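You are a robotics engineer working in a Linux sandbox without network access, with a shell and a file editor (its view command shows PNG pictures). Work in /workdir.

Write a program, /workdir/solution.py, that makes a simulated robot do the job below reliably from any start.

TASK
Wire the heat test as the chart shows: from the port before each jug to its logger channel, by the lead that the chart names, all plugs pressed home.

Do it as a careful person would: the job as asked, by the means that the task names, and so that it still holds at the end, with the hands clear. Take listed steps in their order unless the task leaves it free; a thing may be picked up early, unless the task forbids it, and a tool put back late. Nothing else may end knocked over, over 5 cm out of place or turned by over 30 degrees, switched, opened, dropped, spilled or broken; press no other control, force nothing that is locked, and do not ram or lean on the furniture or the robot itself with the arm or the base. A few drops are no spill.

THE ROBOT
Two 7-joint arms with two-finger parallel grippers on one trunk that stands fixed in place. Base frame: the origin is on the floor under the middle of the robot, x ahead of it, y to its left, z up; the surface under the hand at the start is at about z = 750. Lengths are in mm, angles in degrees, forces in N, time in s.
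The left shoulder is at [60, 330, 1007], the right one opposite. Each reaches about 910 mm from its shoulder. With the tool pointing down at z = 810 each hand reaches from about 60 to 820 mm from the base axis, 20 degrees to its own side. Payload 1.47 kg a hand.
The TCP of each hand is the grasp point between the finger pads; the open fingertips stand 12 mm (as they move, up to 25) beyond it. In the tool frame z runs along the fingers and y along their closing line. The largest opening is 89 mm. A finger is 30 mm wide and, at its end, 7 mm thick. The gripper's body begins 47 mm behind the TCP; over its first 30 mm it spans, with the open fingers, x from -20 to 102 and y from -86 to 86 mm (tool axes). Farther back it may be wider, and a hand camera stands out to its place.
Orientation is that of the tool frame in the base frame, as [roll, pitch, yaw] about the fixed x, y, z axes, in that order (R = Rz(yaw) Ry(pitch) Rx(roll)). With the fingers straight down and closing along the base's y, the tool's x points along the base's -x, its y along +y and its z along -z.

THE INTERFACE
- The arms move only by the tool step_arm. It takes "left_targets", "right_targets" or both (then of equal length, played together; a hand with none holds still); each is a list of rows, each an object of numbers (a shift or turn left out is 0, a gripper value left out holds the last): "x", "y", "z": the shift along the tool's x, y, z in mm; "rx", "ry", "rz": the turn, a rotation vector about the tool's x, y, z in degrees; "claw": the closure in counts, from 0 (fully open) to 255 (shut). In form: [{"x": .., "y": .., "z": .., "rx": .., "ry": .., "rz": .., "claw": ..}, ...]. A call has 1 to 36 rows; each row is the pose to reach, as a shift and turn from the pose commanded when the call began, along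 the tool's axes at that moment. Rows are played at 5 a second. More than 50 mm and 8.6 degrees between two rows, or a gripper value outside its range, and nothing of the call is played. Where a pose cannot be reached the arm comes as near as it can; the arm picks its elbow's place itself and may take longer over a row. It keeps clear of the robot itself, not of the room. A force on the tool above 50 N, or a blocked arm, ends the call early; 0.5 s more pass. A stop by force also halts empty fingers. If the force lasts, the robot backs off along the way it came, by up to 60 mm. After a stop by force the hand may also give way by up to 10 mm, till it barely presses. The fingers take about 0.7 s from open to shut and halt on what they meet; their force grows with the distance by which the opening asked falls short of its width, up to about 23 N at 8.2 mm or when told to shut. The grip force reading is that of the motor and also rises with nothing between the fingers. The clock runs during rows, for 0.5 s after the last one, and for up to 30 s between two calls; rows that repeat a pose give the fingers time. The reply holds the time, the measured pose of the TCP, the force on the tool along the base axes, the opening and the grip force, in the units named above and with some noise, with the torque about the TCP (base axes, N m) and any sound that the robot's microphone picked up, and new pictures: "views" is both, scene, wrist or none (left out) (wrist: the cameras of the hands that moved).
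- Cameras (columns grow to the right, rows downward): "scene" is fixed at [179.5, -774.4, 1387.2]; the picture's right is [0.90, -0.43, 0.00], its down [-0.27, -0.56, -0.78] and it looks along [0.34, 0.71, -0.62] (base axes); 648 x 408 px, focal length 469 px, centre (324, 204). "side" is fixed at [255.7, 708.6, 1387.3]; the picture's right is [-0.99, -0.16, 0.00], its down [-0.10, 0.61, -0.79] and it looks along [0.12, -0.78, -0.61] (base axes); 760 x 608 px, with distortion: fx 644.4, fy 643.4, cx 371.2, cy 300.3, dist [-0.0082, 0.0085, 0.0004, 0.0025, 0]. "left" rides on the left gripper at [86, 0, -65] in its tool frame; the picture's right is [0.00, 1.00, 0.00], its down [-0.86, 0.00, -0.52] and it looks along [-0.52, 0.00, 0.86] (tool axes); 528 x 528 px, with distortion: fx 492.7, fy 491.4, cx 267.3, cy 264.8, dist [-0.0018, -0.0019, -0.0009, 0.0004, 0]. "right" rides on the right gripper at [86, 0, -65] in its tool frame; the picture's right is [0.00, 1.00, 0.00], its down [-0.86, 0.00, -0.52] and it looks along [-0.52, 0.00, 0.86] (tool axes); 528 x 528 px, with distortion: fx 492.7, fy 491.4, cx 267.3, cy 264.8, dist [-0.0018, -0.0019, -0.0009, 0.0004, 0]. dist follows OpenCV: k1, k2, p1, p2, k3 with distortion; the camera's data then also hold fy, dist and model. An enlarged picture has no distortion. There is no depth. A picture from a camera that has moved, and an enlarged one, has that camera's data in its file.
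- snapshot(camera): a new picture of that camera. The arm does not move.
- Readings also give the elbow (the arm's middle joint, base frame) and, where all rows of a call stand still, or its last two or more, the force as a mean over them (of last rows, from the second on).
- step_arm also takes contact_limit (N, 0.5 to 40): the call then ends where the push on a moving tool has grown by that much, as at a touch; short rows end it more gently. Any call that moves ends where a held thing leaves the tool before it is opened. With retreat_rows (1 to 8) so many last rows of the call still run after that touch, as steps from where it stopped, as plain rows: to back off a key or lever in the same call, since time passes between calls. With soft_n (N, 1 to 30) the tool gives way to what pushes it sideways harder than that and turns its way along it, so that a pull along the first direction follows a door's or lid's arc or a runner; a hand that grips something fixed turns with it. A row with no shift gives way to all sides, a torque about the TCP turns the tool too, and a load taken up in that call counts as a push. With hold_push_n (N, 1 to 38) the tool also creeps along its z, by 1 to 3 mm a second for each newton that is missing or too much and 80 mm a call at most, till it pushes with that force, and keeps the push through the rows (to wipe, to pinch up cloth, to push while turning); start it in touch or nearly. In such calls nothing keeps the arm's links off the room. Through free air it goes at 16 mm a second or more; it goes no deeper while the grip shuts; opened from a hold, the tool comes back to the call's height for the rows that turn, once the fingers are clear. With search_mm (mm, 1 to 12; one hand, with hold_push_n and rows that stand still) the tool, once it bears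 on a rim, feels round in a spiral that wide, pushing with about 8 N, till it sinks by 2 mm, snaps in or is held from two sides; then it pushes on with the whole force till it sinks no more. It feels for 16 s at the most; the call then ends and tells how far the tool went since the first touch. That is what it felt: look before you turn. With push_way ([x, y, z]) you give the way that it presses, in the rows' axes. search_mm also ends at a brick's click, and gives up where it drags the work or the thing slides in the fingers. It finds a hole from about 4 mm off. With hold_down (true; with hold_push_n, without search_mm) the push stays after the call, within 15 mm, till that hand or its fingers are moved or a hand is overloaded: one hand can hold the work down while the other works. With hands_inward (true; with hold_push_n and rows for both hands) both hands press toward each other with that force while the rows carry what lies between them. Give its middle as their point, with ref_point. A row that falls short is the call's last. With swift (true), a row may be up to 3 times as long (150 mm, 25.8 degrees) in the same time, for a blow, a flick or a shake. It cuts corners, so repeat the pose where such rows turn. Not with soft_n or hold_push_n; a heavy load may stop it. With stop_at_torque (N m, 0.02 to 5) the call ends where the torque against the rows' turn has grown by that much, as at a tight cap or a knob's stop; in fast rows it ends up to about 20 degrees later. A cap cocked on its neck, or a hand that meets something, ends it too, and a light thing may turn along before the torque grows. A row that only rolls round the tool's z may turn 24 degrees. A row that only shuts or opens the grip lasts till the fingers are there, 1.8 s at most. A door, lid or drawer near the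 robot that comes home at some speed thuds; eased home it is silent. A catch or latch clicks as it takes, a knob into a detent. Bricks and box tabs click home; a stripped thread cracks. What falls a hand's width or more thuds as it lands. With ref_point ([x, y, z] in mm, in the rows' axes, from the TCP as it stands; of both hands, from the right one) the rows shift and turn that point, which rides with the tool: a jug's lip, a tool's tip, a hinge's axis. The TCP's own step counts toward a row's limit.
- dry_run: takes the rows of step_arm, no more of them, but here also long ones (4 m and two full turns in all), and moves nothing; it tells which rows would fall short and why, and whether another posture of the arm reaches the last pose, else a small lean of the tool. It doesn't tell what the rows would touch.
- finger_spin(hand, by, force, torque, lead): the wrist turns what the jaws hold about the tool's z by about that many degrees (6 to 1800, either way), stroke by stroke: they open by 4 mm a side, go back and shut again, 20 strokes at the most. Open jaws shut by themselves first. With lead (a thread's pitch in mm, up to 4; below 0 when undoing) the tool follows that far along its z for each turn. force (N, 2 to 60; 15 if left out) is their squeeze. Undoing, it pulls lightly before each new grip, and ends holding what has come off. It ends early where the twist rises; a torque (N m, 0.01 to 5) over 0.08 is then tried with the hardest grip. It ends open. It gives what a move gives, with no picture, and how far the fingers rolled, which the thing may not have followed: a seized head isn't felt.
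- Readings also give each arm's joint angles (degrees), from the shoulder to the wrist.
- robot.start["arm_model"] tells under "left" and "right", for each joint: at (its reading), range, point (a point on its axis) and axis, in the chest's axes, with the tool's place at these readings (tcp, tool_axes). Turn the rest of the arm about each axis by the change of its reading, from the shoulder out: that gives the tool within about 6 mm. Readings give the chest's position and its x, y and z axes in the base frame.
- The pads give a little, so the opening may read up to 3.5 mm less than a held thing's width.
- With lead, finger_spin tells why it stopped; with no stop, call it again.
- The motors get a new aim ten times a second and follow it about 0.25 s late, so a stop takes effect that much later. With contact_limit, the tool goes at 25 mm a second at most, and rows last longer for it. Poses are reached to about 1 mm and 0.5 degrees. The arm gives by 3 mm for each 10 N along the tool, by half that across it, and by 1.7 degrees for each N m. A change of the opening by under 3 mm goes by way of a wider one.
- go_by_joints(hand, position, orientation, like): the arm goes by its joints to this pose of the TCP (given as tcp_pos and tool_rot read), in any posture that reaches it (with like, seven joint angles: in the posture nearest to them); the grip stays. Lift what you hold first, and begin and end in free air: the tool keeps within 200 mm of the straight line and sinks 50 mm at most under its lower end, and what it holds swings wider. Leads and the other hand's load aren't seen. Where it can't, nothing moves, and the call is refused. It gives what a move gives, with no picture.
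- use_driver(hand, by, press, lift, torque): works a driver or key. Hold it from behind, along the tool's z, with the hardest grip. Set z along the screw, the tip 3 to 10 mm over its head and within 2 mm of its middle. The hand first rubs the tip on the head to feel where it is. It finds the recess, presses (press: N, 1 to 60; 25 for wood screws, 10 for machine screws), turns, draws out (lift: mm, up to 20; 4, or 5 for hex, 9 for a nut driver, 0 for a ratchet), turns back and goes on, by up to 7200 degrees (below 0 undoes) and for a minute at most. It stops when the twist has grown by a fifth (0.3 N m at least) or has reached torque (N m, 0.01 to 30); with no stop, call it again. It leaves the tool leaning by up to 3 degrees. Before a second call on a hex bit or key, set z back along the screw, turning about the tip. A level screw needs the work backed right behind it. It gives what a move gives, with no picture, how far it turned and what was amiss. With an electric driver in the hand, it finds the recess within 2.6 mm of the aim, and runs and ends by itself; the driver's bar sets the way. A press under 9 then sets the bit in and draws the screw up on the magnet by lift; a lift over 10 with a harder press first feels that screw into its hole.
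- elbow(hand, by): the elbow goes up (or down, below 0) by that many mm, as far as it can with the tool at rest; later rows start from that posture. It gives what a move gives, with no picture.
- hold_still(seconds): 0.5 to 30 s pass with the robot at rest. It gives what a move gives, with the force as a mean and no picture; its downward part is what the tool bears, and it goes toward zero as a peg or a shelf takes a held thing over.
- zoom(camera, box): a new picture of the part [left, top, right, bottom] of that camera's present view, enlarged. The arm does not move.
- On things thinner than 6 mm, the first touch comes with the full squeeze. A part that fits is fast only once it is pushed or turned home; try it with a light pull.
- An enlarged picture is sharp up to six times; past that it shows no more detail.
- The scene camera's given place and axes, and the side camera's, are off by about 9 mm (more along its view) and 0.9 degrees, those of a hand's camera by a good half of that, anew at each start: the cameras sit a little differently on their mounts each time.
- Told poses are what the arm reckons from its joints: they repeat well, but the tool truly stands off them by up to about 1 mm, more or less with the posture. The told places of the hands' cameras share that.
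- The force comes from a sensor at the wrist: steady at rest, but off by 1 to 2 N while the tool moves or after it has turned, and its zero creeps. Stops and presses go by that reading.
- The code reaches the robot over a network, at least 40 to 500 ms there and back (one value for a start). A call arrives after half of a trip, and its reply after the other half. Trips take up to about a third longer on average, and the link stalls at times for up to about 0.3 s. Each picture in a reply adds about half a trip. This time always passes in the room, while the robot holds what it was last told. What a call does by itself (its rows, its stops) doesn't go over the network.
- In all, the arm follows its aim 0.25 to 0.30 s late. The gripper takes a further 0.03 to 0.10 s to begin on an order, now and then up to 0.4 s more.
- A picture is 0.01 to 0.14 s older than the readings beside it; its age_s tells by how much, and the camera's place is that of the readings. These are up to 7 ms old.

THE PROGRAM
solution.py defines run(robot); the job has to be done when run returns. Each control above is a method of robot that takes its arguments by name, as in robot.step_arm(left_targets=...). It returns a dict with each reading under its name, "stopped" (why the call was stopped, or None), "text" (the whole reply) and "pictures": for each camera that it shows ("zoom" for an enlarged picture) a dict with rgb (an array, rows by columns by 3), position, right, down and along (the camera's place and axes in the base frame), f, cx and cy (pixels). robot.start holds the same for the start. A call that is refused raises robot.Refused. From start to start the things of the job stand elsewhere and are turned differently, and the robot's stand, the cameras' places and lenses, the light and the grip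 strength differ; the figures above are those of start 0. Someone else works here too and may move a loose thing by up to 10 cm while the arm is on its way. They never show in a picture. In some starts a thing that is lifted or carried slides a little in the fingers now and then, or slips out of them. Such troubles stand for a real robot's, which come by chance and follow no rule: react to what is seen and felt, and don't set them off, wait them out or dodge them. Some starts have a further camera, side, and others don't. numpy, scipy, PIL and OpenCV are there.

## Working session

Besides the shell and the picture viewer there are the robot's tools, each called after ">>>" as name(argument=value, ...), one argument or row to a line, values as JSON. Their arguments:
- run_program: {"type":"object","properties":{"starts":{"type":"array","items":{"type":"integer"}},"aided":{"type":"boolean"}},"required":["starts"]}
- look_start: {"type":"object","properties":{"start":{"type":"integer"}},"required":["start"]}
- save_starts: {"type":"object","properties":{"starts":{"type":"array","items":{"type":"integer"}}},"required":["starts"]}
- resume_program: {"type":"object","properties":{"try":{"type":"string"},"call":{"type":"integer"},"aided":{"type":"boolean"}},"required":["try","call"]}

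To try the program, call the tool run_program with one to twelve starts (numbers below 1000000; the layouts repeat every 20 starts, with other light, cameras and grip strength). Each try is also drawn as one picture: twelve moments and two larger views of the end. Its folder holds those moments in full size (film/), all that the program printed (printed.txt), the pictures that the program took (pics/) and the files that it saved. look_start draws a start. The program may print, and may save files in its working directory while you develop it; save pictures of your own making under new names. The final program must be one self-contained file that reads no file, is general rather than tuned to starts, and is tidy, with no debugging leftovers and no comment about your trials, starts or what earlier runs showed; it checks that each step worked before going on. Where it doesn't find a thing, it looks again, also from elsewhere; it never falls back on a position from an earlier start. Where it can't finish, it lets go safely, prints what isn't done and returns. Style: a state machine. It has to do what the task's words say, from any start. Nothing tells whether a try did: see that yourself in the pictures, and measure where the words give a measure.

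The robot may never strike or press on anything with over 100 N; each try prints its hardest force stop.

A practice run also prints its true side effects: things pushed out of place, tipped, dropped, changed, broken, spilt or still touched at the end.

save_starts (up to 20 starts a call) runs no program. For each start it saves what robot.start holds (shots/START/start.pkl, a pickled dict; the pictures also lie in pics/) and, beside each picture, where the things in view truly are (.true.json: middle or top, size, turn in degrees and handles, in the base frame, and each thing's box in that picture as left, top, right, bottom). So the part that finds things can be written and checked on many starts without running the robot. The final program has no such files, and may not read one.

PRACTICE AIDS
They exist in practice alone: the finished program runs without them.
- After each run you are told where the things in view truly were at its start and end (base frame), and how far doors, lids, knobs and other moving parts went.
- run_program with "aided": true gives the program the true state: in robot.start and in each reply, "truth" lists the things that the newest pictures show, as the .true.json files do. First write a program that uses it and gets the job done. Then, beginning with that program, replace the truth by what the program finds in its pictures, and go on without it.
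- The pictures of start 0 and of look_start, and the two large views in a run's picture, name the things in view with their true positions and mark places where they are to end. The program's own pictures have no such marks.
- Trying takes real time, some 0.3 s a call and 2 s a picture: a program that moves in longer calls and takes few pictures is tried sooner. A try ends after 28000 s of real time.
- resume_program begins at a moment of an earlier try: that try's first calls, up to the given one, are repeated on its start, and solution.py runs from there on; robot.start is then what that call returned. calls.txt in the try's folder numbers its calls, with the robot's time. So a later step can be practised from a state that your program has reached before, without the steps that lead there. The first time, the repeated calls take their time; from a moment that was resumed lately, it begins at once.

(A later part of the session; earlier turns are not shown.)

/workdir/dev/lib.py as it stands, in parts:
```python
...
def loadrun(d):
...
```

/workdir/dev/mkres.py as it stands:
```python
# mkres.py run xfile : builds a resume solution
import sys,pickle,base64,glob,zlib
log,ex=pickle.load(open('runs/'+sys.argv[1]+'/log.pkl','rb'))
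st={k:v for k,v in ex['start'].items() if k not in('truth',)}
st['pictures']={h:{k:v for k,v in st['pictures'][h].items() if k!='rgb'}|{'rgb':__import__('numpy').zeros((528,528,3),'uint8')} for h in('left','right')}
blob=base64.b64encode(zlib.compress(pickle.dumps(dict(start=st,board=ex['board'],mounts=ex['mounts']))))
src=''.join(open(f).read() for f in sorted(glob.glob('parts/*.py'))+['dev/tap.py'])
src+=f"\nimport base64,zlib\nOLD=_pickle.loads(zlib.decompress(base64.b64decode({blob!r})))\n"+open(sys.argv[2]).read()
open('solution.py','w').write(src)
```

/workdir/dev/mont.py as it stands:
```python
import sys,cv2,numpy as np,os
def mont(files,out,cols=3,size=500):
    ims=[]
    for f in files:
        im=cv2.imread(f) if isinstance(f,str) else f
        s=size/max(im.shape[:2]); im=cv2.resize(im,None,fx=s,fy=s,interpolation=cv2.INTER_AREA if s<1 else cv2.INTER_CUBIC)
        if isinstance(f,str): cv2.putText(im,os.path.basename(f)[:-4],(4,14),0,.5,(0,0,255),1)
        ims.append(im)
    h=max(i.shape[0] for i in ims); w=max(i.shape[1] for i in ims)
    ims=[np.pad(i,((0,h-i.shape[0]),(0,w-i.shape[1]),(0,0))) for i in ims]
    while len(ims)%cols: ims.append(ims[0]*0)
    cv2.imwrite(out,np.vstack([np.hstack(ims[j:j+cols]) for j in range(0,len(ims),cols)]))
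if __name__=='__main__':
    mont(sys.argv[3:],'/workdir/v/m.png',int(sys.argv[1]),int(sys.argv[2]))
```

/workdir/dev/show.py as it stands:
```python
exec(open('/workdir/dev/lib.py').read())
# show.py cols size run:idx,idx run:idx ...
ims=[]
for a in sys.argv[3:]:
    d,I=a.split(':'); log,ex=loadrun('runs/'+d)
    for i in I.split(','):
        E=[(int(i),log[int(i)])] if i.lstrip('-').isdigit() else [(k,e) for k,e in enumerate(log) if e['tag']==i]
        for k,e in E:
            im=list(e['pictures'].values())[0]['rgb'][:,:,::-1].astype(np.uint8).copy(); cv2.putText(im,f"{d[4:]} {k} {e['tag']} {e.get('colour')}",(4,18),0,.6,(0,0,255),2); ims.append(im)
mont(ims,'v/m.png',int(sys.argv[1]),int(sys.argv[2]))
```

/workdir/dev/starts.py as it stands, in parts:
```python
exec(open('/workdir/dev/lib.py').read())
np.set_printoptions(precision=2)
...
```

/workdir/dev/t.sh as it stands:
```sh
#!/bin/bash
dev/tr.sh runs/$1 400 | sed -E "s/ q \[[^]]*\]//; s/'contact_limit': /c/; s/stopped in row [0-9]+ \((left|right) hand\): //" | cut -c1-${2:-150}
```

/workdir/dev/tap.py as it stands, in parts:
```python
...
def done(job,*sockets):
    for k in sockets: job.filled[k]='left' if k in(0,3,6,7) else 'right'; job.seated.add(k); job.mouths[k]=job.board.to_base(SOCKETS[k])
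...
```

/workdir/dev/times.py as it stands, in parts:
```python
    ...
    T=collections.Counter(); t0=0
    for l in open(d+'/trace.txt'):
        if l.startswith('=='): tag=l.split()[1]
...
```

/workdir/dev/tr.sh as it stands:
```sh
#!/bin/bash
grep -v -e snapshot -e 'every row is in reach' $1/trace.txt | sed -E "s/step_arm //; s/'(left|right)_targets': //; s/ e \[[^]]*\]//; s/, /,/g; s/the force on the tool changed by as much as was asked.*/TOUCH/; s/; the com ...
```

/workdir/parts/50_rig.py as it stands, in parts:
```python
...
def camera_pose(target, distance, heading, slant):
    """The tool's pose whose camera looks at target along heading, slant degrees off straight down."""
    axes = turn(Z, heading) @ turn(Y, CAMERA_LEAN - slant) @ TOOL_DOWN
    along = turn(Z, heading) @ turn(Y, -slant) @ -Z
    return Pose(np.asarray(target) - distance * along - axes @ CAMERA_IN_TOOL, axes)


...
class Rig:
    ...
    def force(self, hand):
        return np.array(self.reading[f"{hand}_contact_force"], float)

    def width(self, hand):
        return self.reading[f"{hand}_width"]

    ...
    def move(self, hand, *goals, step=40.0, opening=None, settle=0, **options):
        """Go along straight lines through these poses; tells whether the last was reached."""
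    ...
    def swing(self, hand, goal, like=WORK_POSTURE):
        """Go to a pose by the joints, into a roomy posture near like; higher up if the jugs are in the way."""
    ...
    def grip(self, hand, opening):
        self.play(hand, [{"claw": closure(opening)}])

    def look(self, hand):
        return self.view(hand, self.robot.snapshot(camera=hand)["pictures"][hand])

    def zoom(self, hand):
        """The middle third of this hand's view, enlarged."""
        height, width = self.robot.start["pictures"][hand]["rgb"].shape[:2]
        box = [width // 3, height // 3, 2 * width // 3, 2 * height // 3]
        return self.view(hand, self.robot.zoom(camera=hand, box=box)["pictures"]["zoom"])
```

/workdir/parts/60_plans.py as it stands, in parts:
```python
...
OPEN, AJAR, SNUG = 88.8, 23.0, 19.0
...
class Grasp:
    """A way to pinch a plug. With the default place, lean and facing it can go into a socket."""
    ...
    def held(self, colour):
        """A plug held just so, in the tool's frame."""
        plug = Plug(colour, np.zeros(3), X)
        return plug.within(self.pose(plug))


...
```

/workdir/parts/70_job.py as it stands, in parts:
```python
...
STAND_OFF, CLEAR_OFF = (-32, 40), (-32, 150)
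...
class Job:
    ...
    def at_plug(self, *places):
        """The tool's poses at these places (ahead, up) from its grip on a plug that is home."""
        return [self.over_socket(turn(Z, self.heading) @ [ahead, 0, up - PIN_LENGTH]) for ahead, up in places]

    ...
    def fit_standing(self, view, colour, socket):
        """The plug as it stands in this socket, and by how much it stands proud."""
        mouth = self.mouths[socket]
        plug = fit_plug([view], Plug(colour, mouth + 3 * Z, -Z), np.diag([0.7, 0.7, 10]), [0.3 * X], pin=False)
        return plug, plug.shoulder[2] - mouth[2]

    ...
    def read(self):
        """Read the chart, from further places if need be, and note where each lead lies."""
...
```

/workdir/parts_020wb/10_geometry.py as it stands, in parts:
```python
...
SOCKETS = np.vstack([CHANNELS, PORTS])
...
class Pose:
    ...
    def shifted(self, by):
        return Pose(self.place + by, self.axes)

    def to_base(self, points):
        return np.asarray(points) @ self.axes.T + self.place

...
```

```bash
cd /workdir; sed -i "s/mounts=ex\['mounts'\])/mounts=ex['mounts'],gains=ex.get('gains'))/" dev/mkres.py; cat > dev/x_hold.py <<'EOF'
def main(job,tap):
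    rig=job.rig; h=job.hand='right'; done(job,9,3,8,0,7); job.filled[4]='right'; job.socket=4; job.colour='white'
    job.mouth=job.mouths[4]=job.board.to_base(SOCKETS[4]+[0,-1.5,-.5]); job.grasp=Grasp(); job.held=Grasp().held('white'); job.heading=job.board.yaw+5
    pose=camera_pose(job.mouth+10*Z,380,-70,58); rig.swing('left',pose); rig.move('left',pose,settle=1)
    def pic(t): tap.tag=t; rig.zoom('left'); rig.look('right')
    rig.move(h,*job.at_plug(STAND_OFF),opening=SNUG); pic('before')
    rig.move(h,*job.at_plug((-4,10),(-4,-7)),step=2,contact_limit=3); print('touch',rig.pose(h).place-job.at_plug((0,0))[0].place,rig.force(h))
    rig.move(h,*job.at_plug((-4,-4),(26,-4),(26,-2)),step=3,contact_limit=12); print(rig.pose(h).place-job.at_plug((0,0))[0].place,rig.force(h)); pic('combed')
    rig.grip(h,0); pic('gripped')
    rig.move(h,rig.pose(h).shifted(-9*Z),step=1,contact_limit=20); print(rig.pose(h).place-job.at_plug((0,0))[0].place,rig.force(h),rig.width(h)); pic('pushed')
    rig.grip(h,SNUG); rig.move(h,*job.at_plug((26,8),STAND_OFF),step=10,settle=1); pic('after')
    print(job.fit_standing(rig.look(h),'white',4))
EOF
python dev/mkres.py 023_start48 dev/x_hold.py
```

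```text
(no output)
```

>>> resume_program(
  try="023_start48",
  call=290,
  aided=true,
)

```text
start 48: the program ran to its end; ended at 552 s after 22 calls; force stops 0; side effects: none; picture: runs/024_start48/film.png
truly, at the start (base frame, mm): yellow lead middle [249.0, 58.0, 753.0]; yellow plug middle [236.0, 342.0, 757.0], turned 4.0 degrees; yellow plug middle [262.0, -227.0, 758.0], turned -10.0 degrees; white lead middle [258.0, -46.0, 754.0]; white plug middle [271.0, 238.0, 757.0], turned -2.0 degrees; white plug middle [240.0, -330.0, 757.0], turned 176.0 degrees; orange lead middle [323.0, 53.0, 753.0]; orange plug middle [307.0, 338.0, 757.0], turned 3.0 degrees; orange plug middle [334.0, -231.0, 757.0], turned -178.0 degrees; purple lead middle [374.0, -37.0, 753.0]; purple plug middle [357.0, 247.0, 757.0], turned 3.0 degrees; purple plug middle [386.0, -322.0, 757.0], turned -178.0 degrees
truly, at the end (base frame, mm): yellow lead middle [303.0, 71.0, 753.0]; yellow plug middle [233.0, 342.0, 757.0], turned 3.0 degrees; yellow plug middle [289.0, -191.0, 758.0], turned 153.0 degrees; white lead middle [416.0, 0.0, 804.0]; white plug middle [439.0, 145.0, 793.0], turned -22.0 degrees; white plug middle [467.0, -65.0, 813.0], turned -174.0 degrees; orange lead middle [483.0, -32.0, 851.0]; orange plug middle [467.0, 55.0, 809.0], turned -3.0 degrees; orange plug middle [439.0, -185.0, 793.0], turned 150.0 degrees; purple lead middle [463.0, -147.0, 816.0]; purple plug middle [467.0, -35.0, 809.0], turned -5.0 degrees; purple plug middle [439.0, -295.0, 793.0], turned -156.0 degrees; wiring chart middle [774.0, -109.0, 926.0], turned -90.0 degrees
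touch [-3.2 -0.3 -5. ] [-0.3 -0.1  1.8]
[ 9.8  1.4 -2.8] [-1.6 -1.3  2.8]
[ 9.3  2.2 -3.3] [-3.7 -0.2  3.8] 15.3
(Plug(colour='white', shoulder=array([466.6, -65.9, 808.4]), way=array([ 0.,  0., -1.]), score=np.float64(0.8827632557141909)), np.float64(3.347501638047902))
 | t 551.1 calls 21 pics 11 {}
```

```bash
cd /workdir; dev/t.sh 024_start48 260 | grep " right {" | grep -v snapshot; python dev/show.py 4 400 024_start48:0,2,6,8,1,3,7,9
```

```text
3 right {4} t 528.7 [414.3,-70.8,878.7] [-179.4,45.1,-174.4] F [-0.1,1.0,-2.5] w 18.7 
6 right {22,c3} t 534.6 [442.0,-68.1,846.5] [-179.8,44.8,-174.6] F [-0.2,-0.8,0.4] w 18.7 
7 right {8,c3} t 537.1 [443.3,-68.3,833.2] [179.7,45.2,-175.0] F [-0.3,-0.1,1.8] w 18.7 ["TOUCH
8 right {13,c12} t 539.9 [456.3,-66.6,835.4] [179.4,44.8,-174.9] F [-1.6,-1.3,2.8] w 18.4 ["TOUCH
11 right {1} t 542.1 [456.2,-65.8,835.3] [179.7,45.1,-174.5] F [-2.1,0.6,3.5] w 15.3 
14 right {9,c20} t 545.7 [455.8,-65.8,834.9] [-180.0,45.1,-174.4] F [-3.7,-0.2,3.8] w 15.3 ["TOUCH
17 right {1} t 548.4 [455.4,-65.9,835.7] [179.9,45.2,-174.5] F [-1.1,-1.3,1.7] w 18.7 
18 right {10} t 551.1 [415.4,-72.0,877.1] [179.9,44.5,-174.9] F [-0.1,-0.4,-0.2] w 19.0 
```

View /workdir/v/m.png

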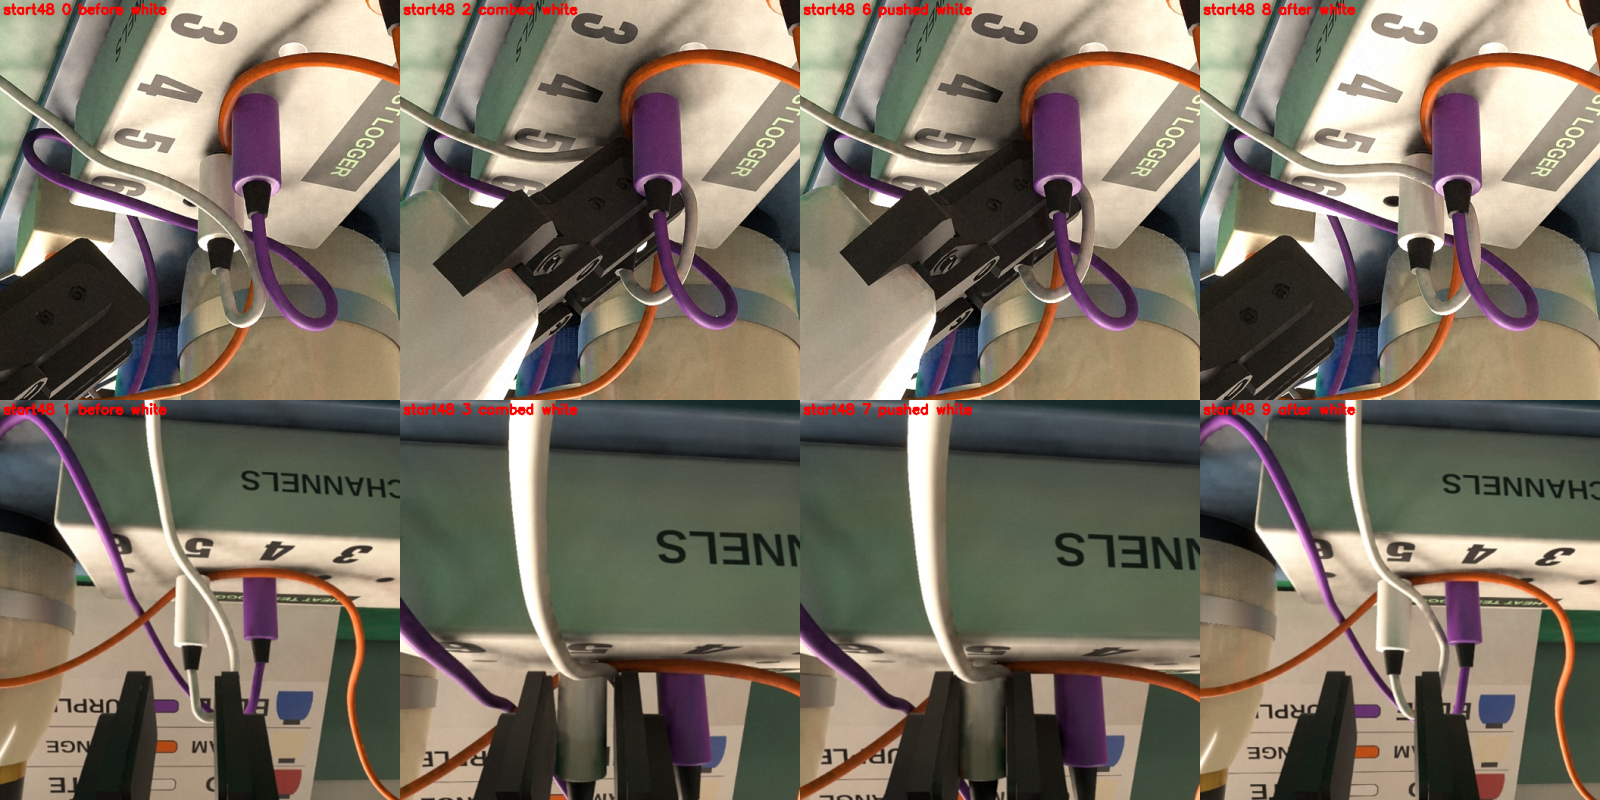

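```bash
cd /workdir; cat > dev/trapped.py <<'EOF'
exec(open('/workdir/dev/lib.py').read())
ims=[];n=0
for d in sorted(sum((glob.glob('runs/'+a+'*') for a in sys.argv[1:]),[])):
    if d.endswith('020_start32') or not os.path.exists(d+'/trace.txt'): continue
    t=open(d+'/trace.txt').read(); n+=1
    c=Counter(re.findall(r'== regrip (\w+) \w+ (\d+)',t))
    if not c: continue
    print(d,dict(c)); log,ex=loadrun(d)
    for col,s in c:
        e=[e for e in log if e['tag']=='verify' and e['socket']==int(s)][0]
        im=e['view'].rgb[:,:,::-1].astype(np.uint8).copy(); cv2.putText(im,f"{d[5:]} {col}",(4,28),0,1,(0,0,255),2); ims.append(im)
print(n); mont(ims,'v/m.png',4,400)
EOF
python dev/trapped.py 010 011 016 017 018 019 020 021 023
```

```text
runs/010_start1 {('orange', '0'): 1, ('yellow', '1'): 1}Traceback (most recent call last):
  File "/workdir/dev/trapped.py", line 10, in <module>
    e=[e for e in log if e['tag']=='verify' and e['socket']==int(s)][0]
      ~~~~~~~~~~~~~~~~~~~~~~~~~~~~~~~~~~~~~~~~~~~~~~~~~~~~~~~~~~~~~~^^^
IndexError: list index out of range
```

View /workdir/v/m.png

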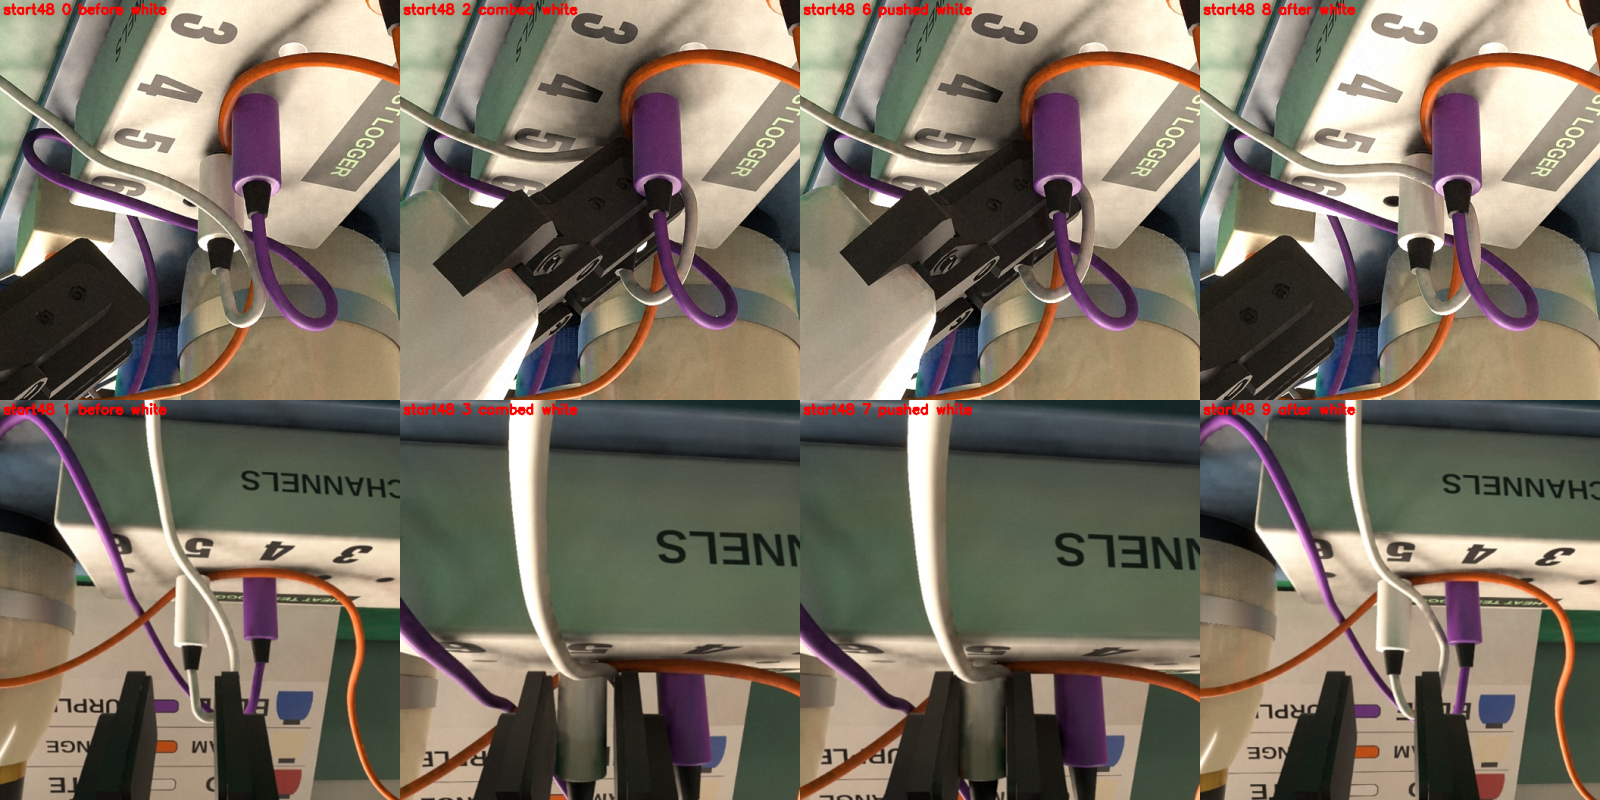

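```bash
cd /workdir; python dev/trapped.py 011 016 017 018 019 020 021 023
```

```text
runs/016_start13 {('purple', '9'): 18, ('orange', '8'): 7, ('yellow', '1'): 17}
runs/016_start2 {('orange', '8'): 1}
runs/017_start11 {('white', '7'): 4}
runs/018_start0 {('purple', '3'): 1}
runs/018_start3 {('purple', '3'): 4}
runs/018_start9 {('yellow', '1'): 1}
runs/020_start27 {('white', '4'): 2}
runs/020_start31 {('white', '7'): 1}
runs/023_start45 {('white', '4'): 2}
runs/023_start48 {('white', '4'): 8}
48
```

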